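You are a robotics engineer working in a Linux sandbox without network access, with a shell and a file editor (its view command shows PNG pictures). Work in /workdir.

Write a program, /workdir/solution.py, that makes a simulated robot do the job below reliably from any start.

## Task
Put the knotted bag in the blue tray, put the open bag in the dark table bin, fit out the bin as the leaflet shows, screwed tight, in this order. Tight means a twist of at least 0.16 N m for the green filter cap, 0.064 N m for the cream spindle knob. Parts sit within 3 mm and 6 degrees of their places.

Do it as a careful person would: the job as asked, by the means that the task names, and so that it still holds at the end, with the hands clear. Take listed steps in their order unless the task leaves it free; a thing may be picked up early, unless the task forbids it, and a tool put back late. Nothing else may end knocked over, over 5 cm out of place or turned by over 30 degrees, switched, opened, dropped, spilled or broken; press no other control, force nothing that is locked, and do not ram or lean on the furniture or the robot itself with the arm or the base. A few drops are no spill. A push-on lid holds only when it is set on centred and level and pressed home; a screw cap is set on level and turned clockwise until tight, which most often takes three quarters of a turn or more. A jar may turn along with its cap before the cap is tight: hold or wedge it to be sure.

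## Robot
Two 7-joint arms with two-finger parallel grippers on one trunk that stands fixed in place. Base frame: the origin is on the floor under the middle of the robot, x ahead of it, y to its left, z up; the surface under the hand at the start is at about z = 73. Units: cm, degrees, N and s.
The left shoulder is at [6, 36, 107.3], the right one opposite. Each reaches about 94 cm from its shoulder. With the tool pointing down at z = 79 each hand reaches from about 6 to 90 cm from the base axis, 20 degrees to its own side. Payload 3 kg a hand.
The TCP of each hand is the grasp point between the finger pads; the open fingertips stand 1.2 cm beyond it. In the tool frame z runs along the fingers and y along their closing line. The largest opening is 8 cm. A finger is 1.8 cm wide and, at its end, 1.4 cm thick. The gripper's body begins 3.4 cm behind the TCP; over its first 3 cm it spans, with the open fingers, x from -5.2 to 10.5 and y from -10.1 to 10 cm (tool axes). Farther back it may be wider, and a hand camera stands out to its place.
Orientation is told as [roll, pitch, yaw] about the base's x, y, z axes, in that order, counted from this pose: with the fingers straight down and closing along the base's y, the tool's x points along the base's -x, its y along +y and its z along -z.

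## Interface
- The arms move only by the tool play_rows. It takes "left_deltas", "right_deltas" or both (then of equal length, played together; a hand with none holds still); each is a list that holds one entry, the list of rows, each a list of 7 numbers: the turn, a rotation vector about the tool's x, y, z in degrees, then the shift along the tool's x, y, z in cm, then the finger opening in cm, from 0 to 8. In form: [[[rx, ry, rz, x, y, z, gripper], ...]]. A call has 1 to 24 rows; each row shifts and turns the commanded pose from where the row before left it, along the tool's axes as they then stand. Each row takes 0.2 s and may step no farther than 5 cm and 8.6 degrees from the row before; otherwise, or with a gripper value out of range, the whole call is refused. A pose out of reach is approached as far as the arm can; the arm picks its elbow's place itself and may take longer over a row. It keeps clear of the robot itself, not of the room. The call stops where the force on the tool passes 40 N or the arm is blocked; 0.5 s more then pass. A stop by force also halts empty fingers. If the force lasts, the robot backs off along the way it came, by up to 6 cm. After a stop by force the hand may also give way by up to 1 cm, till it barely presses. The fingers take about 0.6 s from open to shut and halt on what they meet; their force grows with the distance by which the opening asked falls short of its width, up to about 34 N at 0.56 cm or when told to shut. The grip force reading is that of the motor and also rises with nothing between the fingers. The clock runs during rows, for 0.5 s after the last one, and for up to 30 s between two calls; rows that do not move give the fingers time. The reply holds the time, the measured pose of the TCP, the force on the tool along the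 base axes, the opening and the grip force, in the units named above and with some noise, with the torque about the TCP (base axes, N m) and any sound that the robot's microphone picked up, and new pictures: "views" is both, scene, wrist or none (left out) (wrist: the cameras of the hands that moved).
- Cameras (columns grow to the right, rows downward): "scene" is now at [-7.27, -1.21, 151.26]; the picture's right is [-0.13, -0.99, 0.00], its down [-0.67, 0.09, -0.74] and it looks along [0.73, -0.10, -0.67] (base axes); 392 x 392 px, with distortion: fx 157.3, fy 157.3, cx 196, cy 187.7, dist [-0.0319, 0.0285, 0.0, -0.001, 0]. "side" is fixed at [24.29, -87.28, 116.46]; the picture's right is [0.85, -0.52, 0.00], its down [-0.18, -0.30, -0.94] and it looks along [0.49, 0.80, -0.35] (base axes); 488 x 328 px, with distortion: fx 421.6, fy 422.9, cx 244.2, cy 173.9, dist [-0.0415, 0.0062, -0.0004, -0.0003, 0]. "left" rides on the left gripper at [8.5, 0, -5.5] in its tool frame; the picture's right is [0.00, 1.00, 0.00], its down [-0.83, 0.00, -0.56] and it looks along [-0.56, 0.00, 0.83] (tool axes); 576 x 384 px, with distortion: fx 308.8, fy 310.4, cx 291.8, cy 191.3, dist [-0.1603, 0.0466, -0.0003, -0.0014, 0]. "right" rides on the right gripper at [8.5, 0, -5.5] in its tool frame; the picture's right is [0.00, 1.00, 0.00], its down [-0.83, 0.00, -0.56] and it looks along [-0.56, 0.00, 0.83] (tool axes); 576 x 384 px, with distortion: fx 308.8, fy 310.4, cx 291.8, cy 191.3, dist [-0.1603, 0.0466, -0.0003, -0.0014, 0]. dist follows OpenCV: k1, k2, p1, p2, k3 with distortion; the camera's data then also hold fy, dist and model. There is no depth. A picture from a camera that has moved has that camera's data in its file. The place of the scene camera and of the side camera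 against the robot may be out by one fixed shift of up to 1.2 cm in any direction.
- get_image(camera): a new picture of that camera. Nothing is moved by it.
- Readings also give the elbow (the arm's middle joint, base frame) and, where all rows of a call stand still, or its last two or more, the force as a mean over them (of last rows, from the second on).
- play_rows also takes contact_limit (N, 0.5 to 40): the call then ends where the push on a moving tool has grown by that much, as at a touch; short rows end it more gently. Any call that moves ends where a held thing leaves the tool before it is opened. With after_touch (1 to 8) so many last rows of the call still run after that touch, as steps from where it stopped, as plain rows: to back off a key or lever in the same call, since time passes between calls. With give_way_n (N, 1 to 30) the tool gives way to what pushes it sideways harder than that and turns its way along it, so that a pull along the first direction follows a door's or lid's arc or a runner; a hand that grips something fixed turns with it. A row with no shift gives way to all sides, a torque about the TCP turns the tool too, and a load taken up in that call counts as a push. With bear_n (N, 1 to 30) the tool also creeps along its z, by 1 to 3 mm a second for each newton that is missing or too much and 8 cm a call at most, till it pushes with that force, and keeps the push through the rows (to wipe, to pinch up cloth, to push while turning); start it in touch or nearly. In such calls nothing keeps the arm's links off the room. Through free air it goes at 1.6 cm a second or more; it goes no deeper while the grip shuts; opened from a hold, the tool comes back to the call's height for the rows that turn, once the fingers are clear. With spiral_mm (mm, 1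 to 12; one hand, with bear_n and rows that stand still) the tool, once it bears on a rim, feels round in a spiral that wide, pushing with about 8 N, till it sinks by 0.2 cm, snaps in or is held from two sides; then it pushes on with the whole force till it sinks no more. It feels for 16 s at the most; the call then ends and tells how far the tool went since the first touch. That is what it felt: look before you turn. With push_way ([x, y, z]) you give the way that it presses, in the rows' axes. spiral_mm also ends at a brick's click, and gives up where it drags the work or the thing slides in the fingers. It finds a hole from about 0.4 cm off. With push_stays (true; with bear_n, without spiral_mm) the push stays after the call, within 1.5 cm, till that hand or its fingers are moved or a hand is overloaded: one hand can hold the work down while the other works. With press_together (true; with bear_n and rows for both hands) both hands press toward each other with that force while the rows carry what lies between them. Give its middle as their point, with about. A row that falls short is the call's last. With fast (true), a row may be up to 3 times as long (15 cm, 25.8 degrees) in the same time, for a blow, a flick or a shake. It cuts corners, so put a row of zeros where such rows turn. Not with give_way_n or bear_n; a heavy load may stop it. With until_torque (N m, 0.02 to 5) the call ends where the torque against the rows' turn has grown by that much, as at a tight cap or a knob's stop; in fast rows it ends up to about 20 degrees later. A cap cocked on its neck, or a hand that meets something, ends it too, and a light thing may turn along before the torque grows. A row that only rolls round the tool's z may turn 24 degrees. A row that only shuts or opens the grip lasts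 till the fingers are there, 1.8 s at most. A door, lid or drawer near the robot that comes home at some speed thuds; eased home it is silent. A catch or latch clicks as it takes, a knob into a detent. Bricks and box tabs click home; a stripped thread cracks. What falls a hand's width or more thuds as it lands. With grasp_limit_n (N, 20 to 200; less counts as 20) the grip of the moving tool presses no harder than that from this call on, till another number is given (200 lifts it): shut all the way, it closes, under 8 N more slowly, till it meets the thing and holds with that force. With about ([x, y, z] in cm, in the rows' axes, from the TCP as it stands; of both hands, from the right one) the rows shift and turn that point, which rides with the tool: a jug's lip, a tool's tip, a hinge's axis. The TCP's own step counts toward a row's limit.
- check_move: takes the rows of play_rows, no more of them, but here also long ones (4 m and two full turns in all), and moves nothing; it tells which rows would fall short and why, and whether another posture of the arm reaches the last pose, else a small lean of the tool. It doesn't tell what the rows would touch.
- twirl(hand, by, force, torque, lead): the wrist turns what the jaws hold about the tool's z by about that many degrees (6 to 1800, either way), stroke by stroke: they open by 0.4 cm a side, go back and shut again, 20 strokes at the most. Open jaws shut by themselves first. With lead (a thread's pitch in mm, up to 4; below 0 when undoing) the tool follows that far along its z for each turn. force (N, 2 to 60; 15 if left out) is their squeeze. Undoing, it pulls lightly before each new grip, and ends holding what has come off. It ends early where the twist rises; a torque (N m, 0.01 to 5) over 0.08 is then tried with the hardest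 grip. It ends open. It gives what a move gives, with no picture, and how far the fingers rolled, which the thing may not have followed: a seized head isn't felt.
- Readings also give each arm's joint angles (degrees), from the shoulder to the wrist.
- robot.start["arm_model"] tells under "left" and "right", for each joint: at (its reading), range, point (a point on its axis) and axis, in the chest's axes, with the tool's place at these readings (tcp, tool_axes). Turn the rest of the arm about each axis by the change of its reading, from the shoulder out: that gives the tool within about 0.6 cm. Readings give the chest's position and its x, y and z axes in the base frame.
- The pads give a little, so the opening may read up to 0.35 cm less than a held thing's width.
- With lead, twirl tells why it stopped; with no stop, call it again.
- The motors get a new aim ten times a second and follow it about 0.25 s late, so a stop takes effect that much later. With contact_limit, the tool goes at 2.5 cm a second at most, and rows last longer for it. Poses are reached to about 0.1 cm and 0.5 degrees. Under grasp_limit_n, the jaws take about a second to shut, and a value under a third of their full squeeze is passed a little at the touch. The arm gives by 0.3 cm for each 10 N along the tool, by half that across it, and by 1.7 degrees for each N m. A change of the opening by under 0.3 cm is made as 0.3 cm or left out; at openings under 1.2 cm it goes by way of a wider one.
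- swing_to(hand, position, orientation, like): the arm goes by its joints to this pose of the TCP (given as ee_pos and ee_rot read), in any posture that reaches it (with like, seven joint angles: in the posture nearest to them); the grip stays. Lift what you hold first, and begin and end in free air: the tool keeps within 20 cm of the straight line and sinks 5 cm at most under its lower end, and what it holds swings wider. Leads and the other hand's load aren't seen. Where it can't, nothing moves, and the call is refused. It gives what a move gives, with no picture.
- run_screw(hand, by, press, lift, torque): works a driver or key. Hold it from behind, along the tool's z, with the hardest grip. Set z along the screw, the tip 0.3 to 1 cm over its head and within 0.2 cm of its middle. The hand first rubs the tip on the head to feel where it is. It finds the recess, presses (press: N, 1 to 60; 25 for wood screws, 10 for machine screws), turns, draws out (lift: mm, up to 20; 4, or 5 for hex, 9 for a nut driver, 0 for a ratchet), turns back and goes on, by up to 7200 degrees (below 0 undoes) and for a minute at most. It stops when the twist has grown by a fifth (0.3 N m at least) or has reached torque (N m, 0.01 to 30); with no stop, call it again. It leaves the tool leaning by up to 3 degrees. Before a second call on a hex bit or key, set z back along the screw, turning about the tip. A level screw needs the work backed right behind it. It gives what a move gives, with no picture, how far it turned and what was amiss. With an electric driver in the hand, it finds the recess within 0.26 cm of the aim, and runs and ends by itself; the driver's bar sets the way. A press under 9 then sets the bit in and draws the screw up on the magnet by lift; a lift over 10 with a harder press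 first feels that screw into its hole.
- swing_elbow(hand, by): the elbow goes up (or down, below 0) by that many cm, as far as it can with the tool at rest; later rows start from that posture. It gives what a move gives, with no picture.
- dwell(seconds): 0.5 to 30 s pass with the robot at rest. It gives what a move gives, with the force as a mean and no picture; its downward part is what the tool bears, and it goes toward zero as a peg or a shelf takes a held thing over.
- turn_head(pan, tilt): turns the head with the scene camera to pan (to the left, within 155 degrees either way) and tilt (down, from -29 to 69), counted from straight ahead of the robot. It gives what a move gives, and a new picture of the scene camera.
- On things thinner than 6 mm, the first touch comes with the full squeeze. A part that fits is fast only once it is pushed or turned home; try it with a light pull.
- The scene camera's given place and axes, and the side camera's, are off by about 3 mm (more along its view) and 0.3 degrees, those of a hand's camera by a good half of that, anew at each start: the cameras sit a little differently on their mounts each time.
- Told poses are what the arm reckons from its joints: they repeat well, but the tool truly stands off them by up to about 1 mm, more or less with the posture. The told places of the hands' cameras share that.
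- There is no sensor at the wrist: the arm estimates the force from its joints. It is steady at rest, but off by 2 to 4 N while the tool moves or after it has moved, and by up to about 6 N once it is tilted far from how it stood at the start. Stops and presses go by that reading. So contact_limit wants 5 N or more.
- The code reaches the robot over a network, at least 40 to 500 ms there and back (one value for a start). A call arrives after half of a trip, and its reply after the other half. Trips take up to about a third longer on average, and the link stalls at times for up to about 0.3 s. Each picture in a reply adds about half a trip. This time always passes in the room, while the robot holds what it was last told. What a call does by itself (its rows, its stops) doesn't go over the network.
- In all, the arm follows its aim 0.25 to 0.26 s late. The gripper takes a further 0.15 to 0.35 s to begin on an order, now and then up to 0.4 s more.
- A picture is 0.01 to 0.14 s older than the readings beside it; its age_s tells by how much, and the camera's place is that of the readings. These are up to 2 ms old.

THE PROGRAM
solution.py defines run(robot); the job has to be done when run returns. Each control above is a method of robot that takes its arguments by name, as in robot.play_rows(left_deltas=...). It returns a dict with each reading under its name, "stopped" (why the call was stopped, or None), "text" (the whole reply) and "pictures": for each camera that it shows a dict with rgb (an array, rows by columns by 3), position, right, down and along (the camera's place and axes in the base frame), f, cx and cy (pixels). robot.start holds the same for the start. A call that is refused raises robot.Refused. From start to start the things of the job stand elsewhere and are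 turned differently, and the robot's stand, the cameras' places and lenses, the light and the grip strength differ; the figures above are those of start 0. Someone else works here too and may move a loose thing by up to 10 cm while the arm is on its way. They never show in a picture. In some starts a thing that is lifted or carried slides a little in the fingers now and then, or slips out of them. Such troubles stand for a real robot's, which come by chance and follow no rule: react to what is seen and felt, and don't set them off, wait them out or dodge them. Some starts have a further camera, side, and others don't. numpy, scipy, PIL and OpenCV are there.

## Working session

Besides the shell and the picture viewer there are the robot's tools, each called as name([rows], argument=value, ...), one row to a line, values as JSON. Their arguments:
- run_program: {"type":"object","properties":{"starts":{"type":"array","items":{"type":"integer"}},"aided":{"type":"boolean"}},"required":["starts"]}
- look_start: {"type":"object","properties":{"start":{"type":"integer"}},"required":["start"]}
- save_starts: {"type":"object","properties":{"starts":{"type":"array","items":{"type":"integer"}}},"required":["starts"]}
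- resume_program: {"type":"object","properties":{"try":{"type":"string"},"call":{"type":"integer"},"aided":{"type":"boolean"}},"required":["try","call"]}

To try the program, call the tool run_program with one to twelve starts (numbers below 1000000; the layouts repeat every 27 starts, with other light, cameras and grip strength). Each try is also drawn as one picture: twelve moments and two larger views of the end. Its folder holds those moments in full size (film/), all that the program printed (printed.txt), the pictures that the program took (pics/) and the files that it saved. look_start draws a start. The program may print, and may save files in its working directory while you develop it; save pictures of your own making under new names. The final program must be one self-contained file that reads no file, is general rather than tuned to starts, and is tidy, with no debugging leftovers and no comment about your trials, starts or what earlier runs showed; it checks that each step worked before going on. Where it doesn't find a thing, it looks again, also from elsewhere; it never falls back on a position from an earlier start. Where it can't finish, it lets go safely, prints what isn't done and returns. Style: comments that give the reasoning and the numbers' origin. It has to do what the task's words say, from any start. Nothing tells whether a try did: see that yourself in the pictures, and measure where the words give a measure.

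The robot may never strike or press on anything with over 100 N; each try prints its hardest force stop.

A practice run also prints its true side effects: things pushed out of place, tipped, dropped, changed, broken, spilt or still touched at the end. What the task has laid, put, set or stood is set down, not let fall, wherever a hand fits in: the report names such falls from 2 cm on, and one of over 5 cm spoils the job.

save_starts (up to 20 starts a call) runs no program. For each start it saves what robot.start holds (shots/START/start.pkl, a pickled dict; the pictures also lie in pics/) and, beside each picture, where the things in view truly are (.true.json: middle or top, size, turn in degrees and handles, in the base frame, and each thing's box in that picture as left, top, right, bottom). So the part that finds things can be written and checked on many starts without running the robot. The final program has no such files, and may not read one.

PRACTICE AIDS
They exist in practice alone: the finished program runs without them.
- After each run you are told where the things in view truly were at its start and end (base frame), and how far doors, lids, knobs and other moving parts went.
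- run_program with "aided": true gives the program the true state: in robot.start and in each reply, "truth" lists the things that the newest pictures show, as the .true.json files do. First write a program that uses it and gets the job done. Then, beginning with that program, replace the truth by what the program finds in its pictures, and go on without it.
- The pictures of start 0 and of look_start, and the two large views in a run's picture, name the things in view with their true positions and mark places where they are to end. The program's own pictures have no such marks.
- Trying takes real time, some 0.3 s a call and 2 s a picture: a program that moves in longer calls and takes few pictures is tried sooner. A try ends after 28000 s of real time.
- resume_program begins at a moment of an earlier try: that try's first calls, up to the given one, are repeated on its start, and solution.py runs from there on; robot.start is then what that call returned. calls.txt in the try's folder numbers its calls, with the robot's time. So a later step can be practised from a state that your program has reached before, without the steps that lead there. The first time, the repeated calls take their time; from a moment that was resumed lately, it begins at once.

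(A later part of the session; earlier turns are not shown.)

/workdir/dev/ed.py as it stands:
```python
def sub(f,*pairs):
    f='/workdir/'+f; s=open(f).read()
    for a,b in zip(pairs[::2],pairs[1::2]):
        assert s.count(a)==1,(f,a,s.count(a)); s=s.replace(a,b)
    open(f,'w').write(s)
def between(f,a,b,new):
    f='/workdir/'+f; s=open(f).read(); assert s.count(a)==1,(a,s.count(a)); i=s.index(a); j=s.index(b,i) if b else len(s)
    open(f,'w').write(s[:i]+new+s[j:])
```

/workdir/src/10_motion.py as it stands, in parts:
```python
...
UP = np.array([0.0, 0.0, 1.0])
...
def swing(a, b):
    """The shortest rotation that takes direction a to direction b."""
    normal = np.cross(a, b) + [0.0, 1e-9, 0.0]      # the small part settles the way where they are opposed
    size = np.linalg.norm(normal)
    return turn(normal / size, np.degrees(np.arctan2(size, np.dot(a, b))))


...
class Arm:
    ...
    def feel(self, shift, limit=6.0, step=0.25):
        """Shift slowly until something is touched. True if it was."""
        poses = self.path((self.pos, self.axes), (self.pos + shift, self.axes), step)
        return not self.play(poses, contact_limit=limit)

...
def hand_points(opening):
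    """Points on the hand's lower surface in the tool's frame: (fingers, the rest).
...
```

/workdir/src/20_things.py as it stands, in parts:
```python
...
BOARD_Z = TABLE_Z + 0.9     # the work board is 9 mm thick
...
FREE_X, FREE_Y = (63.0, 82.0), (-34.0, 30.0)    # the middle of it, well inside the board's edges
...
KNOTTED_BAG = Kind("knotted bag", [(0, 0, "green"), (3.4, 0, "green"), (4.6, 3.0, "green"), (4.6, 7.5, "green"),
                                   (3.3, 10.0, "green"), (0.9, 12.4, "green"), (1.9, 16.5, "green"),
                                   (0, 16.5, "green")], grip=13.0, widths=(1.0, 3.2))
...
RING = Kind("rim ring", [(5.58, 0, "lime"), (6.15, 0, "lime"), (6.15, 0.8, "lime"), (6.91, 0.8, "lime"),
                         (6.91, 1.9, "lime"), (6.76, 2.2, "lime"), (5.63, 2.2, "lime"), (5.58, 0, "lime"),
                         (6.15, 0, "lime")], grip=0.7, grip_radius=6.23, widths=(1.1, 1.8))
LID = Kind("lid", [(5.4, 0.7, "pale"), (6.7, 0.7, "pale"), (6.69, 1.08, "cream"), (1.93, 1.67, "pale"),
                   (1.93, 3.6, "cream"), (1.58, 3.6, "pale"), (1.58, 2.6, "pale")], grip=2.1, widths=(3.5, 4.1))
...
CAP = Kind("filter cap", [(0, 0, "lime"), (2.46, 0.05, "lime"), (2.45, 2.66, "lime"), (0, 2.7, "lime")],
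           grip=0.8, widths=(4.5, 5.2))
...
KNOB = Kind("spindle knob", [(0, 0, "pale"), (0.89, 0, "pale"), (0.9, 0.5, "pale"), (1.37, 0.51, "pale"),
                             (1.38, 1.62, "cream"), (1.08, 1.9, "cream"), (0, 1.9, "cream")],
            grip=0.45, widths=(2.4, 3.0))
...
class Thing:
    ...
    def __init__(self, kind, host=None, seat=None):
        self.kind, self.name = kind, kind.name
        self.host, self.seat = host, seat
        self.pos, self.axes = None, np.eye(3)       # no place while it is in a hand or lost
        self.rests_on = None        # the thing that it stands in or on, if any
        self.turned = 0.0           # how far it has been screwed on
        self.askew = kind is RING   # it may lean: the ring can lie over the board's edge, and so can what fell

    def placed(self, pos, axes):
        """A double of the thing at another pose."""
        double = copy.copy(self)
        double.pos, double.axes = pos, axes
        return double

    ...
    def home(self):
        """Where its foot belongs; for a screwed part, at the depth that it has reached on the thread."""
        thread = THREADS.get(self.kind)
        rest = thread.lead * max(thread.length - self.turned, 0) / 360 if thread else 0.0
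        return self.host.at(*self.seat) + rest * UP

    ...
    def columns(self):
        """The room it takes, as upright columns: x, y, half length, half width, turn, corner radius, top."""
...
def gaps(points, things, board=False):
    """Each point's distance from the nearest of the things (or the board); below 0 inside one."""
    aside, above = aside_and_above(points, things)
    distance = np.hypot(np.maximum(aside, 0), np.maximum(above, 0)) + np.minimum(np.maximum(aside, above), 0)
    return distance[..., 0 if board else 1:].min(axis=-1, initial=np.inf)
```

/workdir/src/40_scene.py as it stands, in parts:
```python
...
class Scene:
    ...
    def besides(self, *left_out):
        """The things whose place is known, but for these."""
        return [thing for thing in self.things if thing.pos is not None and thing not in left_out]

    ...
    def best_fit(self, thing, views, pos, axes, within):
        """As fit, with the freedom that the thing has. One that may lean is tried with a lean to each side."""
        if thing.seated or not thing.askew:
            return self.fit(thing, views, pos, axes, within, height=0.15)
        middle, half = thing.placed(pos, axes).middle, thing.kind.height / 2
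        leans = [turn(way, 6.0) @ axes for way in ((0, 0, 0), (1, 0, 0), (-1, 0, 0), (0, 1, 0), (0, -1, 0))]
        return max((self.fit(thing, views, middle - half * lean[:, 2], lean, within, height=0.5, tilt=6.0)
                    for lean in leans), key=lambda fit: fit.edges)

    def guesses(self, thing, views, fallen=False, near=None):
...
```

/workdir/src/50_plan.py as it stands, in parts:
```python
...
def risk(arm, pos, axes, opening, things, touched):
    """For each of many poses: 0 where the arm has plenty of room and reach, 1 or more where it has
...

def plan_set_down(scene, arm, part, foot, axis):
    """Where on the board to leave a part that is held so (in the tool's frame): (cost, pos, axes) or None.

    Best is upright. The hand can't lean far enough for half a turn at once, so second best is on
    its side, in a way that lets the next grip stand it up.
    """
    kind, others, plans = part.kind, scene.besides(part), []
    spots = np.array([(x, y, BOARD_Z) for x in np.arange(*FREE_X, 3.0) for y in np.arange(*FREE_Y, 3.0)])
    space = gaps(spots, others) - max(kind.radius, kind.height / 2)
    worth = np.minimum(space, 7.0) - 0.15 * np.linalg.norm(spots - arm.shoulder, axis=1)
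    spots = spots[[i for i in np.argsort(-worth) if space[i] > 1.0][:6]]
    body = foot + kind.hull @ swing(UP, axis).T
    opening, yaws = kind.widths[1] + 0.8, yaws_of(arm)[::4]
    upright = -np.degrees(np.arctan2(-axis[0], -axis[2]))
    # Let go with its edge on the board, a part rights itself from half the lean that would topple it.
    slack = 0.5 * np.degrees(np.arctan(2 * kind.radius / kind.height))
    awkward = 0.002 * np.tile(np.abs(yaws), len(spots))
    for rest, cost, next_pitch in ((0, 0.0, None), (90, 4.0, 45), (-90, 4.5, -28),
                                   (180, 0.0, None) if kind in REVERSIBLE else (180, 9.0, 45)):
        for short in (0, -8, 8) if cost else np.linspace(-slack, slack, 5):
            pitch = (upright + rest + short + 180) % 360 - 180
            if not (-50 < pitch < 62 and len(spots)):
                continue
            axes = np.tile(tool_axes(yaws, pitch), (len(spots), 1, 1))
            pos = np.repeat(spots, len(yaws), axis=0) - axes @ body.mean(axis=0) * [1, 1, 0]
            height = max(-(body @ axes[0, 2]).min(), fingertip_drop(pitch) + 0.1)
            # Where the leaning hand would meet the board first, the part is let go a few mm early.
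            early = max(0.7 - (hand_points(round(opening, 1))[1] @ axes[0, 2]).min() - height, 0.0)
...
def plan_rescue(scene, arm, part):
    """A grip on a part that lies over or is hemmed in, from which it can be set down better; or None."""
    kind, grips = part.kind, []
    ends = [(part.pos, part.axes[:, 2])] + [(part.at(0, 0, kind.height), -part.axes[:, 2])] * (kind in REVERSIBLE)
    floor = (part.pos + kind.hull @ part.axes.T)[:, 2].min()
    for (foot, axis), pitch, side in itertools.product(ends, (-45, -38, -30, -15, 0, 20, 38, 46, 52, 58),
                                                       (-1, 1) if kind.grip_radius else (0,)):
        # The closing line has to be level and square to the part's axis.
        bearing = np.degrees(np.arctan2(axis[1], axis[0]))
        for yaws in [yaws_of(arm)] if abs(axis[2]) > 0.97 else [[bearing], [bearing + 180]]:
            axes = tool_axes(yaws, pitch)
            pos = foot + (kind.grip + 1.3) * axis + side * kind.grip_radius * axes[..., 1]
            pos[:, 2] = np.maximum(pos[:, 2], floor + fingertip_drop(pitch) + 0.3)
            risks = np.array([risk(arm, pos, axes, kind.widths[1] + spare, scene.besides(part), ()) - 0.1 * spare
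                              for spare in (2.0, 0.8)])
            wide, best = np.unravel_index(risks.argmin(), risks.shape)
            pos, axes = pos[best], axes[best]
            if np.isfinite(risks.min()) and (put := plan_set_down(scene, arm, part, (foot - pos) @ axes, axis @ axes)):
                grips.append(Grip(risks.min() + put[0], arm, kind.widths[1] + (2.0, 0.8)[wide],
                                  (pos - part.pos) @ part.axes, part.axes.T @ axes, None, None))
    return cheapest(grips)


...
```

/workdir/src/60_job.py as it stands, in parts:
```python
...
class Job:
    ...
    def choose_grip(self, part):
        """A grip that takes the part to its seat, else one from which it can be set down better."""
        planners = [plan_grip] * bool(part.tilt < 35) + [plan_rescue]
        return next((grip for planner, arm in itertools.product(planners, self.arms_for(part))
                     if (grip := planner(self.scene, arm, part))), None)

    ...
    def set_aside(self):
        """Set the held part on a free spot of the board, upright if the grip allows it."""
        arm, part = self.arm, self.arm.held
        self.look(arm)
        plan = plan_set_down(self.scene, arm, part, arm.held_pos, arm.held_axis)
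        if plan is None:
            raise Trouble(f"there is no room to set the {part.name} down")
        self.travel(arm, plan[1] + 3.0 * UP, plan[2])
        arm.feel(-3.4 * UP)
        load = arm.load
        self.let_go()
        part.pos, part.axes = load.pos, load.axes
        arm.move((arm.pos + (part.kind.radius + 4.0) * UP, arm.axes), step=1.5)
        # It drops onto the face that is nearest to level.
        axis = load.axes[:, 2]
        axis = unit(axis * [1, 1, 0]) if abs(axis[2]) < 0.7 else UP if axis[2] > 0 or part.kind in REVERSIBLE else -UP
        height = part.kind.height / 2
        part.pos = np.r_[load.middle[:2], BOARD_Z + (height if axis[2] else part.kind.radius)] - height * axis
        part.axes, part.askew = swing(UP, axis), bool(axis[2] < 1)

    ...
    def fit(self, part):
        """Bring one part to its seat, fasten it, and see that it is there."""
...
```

```bash
cd /workdir && cat > /tmp/e.py <<'E'
exec(open('/workdir/dev/ed.py').read())
sub('src/40_scene.py','''        return max((self.fit(thing, views, middle - half * lean[:, 2], lean, within, height=0.5, tilt=6.0)
                    for lean in leans), key=lambda fit: fit.edges)
''','''        best = max((self.fit(thing, views, middle - half * lean[:, 2], lean, within, height=0.5, tilt=6.0)
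                    for lean in leans), key=lambda fit: fit.edges)
        return best._replace(axes=swing(axes[:, 2], best.axes[:, 2]) @ axes)     # no spin about its own axis
''')
sub('src/50_plan.py','''def plan_set_down(scene, arm, part, foot, axis):
    """Where on the board to leave a part that is held so (in the tool's frame): (cost, pos, axes) or None.
''','''def plan_set_down(scene, arm, part, foot, axis):
    """Where to leave a part that is held so (in the tool's frame): (cost, pos, axes) or None.
''',
'''    spots = np.array([(x, y, BOARD_Z) for x in np.arange(*FREE_X, 3.0) for y in np.arange(*FREE_Y, 3.0)])
    space = gaps(spots, others) - max(kind.radius, kind.height / 2)
    worth = np.minimum(space, 7.0) - 0.15 * np.linalg.norm(spots - arm.shoulder, axis=1)
    spots = spots[[i for i in np.argsort(-worth) if space[i] > 1.0][:6]]
''','''    places = np.array([(x, y, BOARD_Z) for x in np.arange(*FREE_X, 3.0) for y in np.arange(*FREE_Y, 3.0)]
                      + [(*part.last_seen[:2], BOARD_Z)])
    space = gaps(places, others)
    order = np.argsort(0.15 * np.linalg.norm(places - arm.shoulder, axis=1) - np.minimum(space, kind.radius + 8.0))
''',
'''    awkward = 0.002 * np.tile(np.abs(yaws), len(spots))
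''','',
'''        for short in (0, -8, 8)''','''        spots = places[order[space[order] > max(kind.radius, kind.height / 2 * bool(rest % 180)) + 1.0][:6]]
        if kind is KNOTTED_BAG and not rest:
            spots = part.home[None]
        awkward = 0.002 * np.tile(np.abs(yaws), len(spots))
        for short in (0, -8, 8)''',
'''    floor = (part.pos + kind.hull @ part.axes.T)[:, 2].min()
''','''    floor = (part.pos + kind.hull @ part.axes.T)[:, 2].min()
    on_side = abs(part.axes[2, 2]) < 0.7
    things = scene.besides(part) if on_side else scene.besides()
''',
'''            risks = np.array([risk(arm, pos, axes, kind.widths[1] + spare, scene.besides(part), ()) - 0.1 * spare
''','''            # The room of a part on its side is better told in its own frame than by upright columns.
            body = (pos[0] + hand_points(8.0)[1] @ axes[0].T - foot) @ swing(UP, axis)
            if on_side and gaps(body, [part.placed(np.zeros(3), np.eye(3))]).min() < 0.4:
                continue
            risks = np.array([risk(arm, pos, axes, kind.widths[1] + spare, things, [part]) - 0.1 * spare
''')
sub('src/20_things.py','''        self.rests_on = None        # the''','''        self.last_seen = None       # its middle when a grip on it was last planned
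        self.rests_on = None        # the''')
sub('src/60_job.py','''        planners = [''','''        part.last_seen = part.middle
        planners = [''','arm.feel(-3.4 * UP)','arm.feel(-4.4 * UP)')
E
python /tmp/e.py; cat dev/t15.py
```

```text
# rescue planner on synthetic falls
from t6 import *
rng=np.random.default_rng(0)
st=pickle.load(open('/workdir/shots/12/start.pkl','rb'))
for i in (4,5,6,8,10,11):
  for trial in range(3):
    j=Job(FakeRobot(st)); j.scene=sc=scene_of(true_things(truth(12)))
    for p in sc.parts[:i]: p.pos,p.axes,p.rests_on=p.home,np.eye(3),p.host
    p=sc.parts[i]; k=p.kind; inv=k in(CAP,KNOB) and trial==0
    p.axes=turn(UP,rng.uniform(0,360))@turn((0,1,0),180 if inv else 90); p.pos=np.r_[p.pos[:2],BOARD_Z+(k.height/2 if inv else k.radius)]-p.axes[:,2]*k.height/2
    o=p.name; t0=time.time()
    for _ in range(4):
        g=j.choose_grip(p)
        if g is None: o+=' NONE'; break
        if g.yaw is not None: o+=' ok'; break
        foot,axis=-g.pos@g.axes,g.axes[2]; c,pos,ax=plan_set_down(sc,g.arm,p,foot,axis)
        o+=f' | {g.arm.side[0]} {g.cost:.1f} {g.arm.angles(p.axes@g.axes)[:2].round()}>{pos.round()}{g.arm.angles(ax)[:2].round()}'
        a=ax@axis; m=pos+ax@foot+a*k.height/2; a=unit(a*[1,1,0]) if abs(a[2])<.7 else UP if a[2]>0 or k in REVERSIBLE else -UP
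        p.pos=np.r_[m[:2],BOARD_Z+(k.height/2 if a[2] else k.radius)]-k.height/2*a; p.axes=swing(UP,a)
    print(o,f'{time.time()-t0:.0f}s')
```

```bash
cd /workdir && python - <<'E'
exec(open('/workdir/dev/ed.py').read())
sub('src/50_plan.py','+ [(*part.last_seen[:2], BOARD_Z)])','+ [(*part.last_seen[:2], BOARD_Z)] * (kind.radius > 3))       # a large part may find no other room')
sub('dev/t15.py','for i in (4,5,6,8,10,11):','for i in eval(sys.argv[1]):','inv=k in(CAP,KNOB) and trial==0','inv=k in(CAP,KNOB) and trial==0 or k in (RING,LID)\n    if i==0: p.rests_on=None; p.pos=np.array([66,52,BOARD_Z])\n    if i in(2,3) and trial: p.pos=np.array([66+trial,18.,BOARD_Z])')
E
cd dev; (python t15.py "(0,1,2,3,4)" > /tmp/o1 &) ; python t15.py "(5,6,8,10,11)"; sleep 5; cat /tmp/o1
```

```text
filter cap | r 5.1 [185.  46.]>[ 66. -22.  77.][110. -36.] | r 1.4 [110.  38.]>[ 63. -22.  77.][ 70. -37.] ok 7s
filter cap | r 1.5 [97. 38.]>[ 63. -22.  77.][ 70. -37.] ok 3s
filter cap NONE 0s
bag roll | r 0.0 [186.  46.]>[ 63. -25.  80.][-10. -44.] ok 4s
bag roll | r 0.0 [113.  46.]>[ 63. -25.  80.][-10. -44.] ok 6s
bag roll | r 0.0 [149.  46.]>[ 63. -25.  80.][-10. -44.] ok 5s
spindle knob | r 6.2 [190.  46.]>[ 63. -23.  76.][ 50. -36.] | r 1.6 [50. 38.]>[ 63. -22.  76.][ 50. -24.] ok 4s
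spindle knob | r 0.8 [-97.  46.]>[ 78. -25.  76.][ 50. -30.] ok 2s
spindle knob | r 0.8 [196.  46.]>[ 78. -25.  76.][ 50. -30.] ok 2s
brush | r 0.7 [157. -15.]>[ 63. -28.  81.][50. 62.] ok 3s
brush NONE 0s
brush NONE 0s
scent bottle | r 3.9 [-51.   0.]>[ 67. -32.  75.][-10.   0.] | r 0.0 [-10.  38.]>[ 63. -34.  83.][ 10. -48.] ok 6s
scent bottle | r 3.9 [12.  0.]>[ 67. -32.  75.][-10.   0.] | r 0.0 [-10.  38.]>[ 63. -34.  83.][ 10. -48.] ok 5s
scent bottle | r 0.0 [-97.  38.]>[ 63. -34.  83.][ 10. -48.] ok 4s
knotted bag | l -0.1 [-131.   46.]>[66. 32. 89.][-30. -44.] ok 2s
knotted bag | l -0.1 [97. 46.]>[66. 32. 89.][-30. -44.] ok 2s
knotted bag | l 0.5 [-165.  -15.]>[64. 31. 89.][30. 60.] ok 2s
open bag NONE 0s
open bag NONE 0s
open bag NONE 0s
rim ring | l 9.9 [-225.   38.]>[88. 36. 76.][-230.   38.] | l 9.9 [-225.   38.]>[88. 36. 76.][-230.   38.] | l 9.9 [-225.   38.]>[88. 36. 76.][-230.   38.] | l 9.9 [-225.   38.]>[88. 36. 76.][-230.   38.] 5s
rim ring NONE 2s
rim ring NONE 2s
lid NONE 1s
lid | l 9.6 [80. 20.]>[81. 20. 75.][90. 20.] | l 9.5 [95. 20.]>[81. 20. 75.][90. 20.] | l 9.5 [95. 20.]>[81. 20. 75.][90. 20.] | l 9.5 [95. 20.]>[81. 20. 75.][90. 20.] 5s
lid | l 9.6 [85. 20.]>[81. 20. 75.][90. 20.] | l 9.5 [95. 20.]>[81. 20. 75.][90. 20.] | l 9.5 [95. 20.]>[81. 20. 75.][90. 20.] | l 9.5 [95. 20.]>[81. 20. 75.][90. 20.] 5s
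filter | r 1.8 [-51. -15.]>[ 63. -19.  77.][-50.  48.] ok 3s
filter | r 2.3 [192. -15.]>[62. 17. 75.][190.  48.] ok 2s
filter | r 2.2 [ 83. -15.]>[62. 17. 75.][190.  48.] ok 3s
```

```bash
cd /workdir && ls && wc -l src/*.py dev/*.py && cat dev/build.sh
```

```text
dev
pics
runs
shots
solution.py
src
start0
v
    22 src/00_head.py
   203 src/10_motion.py
   291 src/20_things.py
   229 src/30_vision.py
   162 src/40_scene.py
   191 src/50_plan.py
   470 src/60_job.py
    50 dev/base.py
    39 dev/cam.py
     8 dev/cheat.py
     9 dev/cm.py
    31 dev/drop.py
    28 dev/drop_t.py
    16 dev/e1.py
    31 dev/e2.py
    49 dev/e3.py
    39 dev/e4.py
    21 dev/e5.py
     8 dev/ed.py
    61 dev/fit.py
    16 dev/fs.py
    98 dev/hook.py
    26 dev/lay.py
    56 dev/lib.py
    23 dev/lint.py
    16 dev/mont.py
    13 dev/ov.py
     8 dev/ov2.py
    10 dev/r1.py
    17 dev/r2.py
    10 dev/r3.py
    54 dev/ref.py
    17 dev/s1.py
     7 dev/scen.py
    14 dev/sd.py
    10 dev/short.py
    17 dev/sw.py
    21 dev/t1.py
     7 dev/t10.py
     8 dev/t11.py
    35 dev/t12.py
    10 dev/t13.py
    14 dev/t14.py
    22 dev/t15.py
    18 dev/t16.py
    12 dev/t17.py
    28 dev/t18.py
    21 dev/t19.py
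    11 dev/t2.py
    21 dev/t20.py
    26 dev/t3.py
     8 dev/t4.py
    17 dev/t5.py
    26 dev/t6.py
    22 dev/t7.py
     7 dev/t8.py
     8 dev/t9.py
    16 dev/tab.py
    10 dev/tq.py
    12 dev/truthmap.py
    11 dev/tt.py
    10 dev/tw.py
    35 dev/x1.py
  2806 total
#!/bin/sh
# build.sh [dev files...]
cd /workdir; cat src/*.py "$@" > solution.py; python -c "import ast;ast.parse(open('/workdir/solution.py').read())"; python dev/lint.py; wc -l solution.py
```

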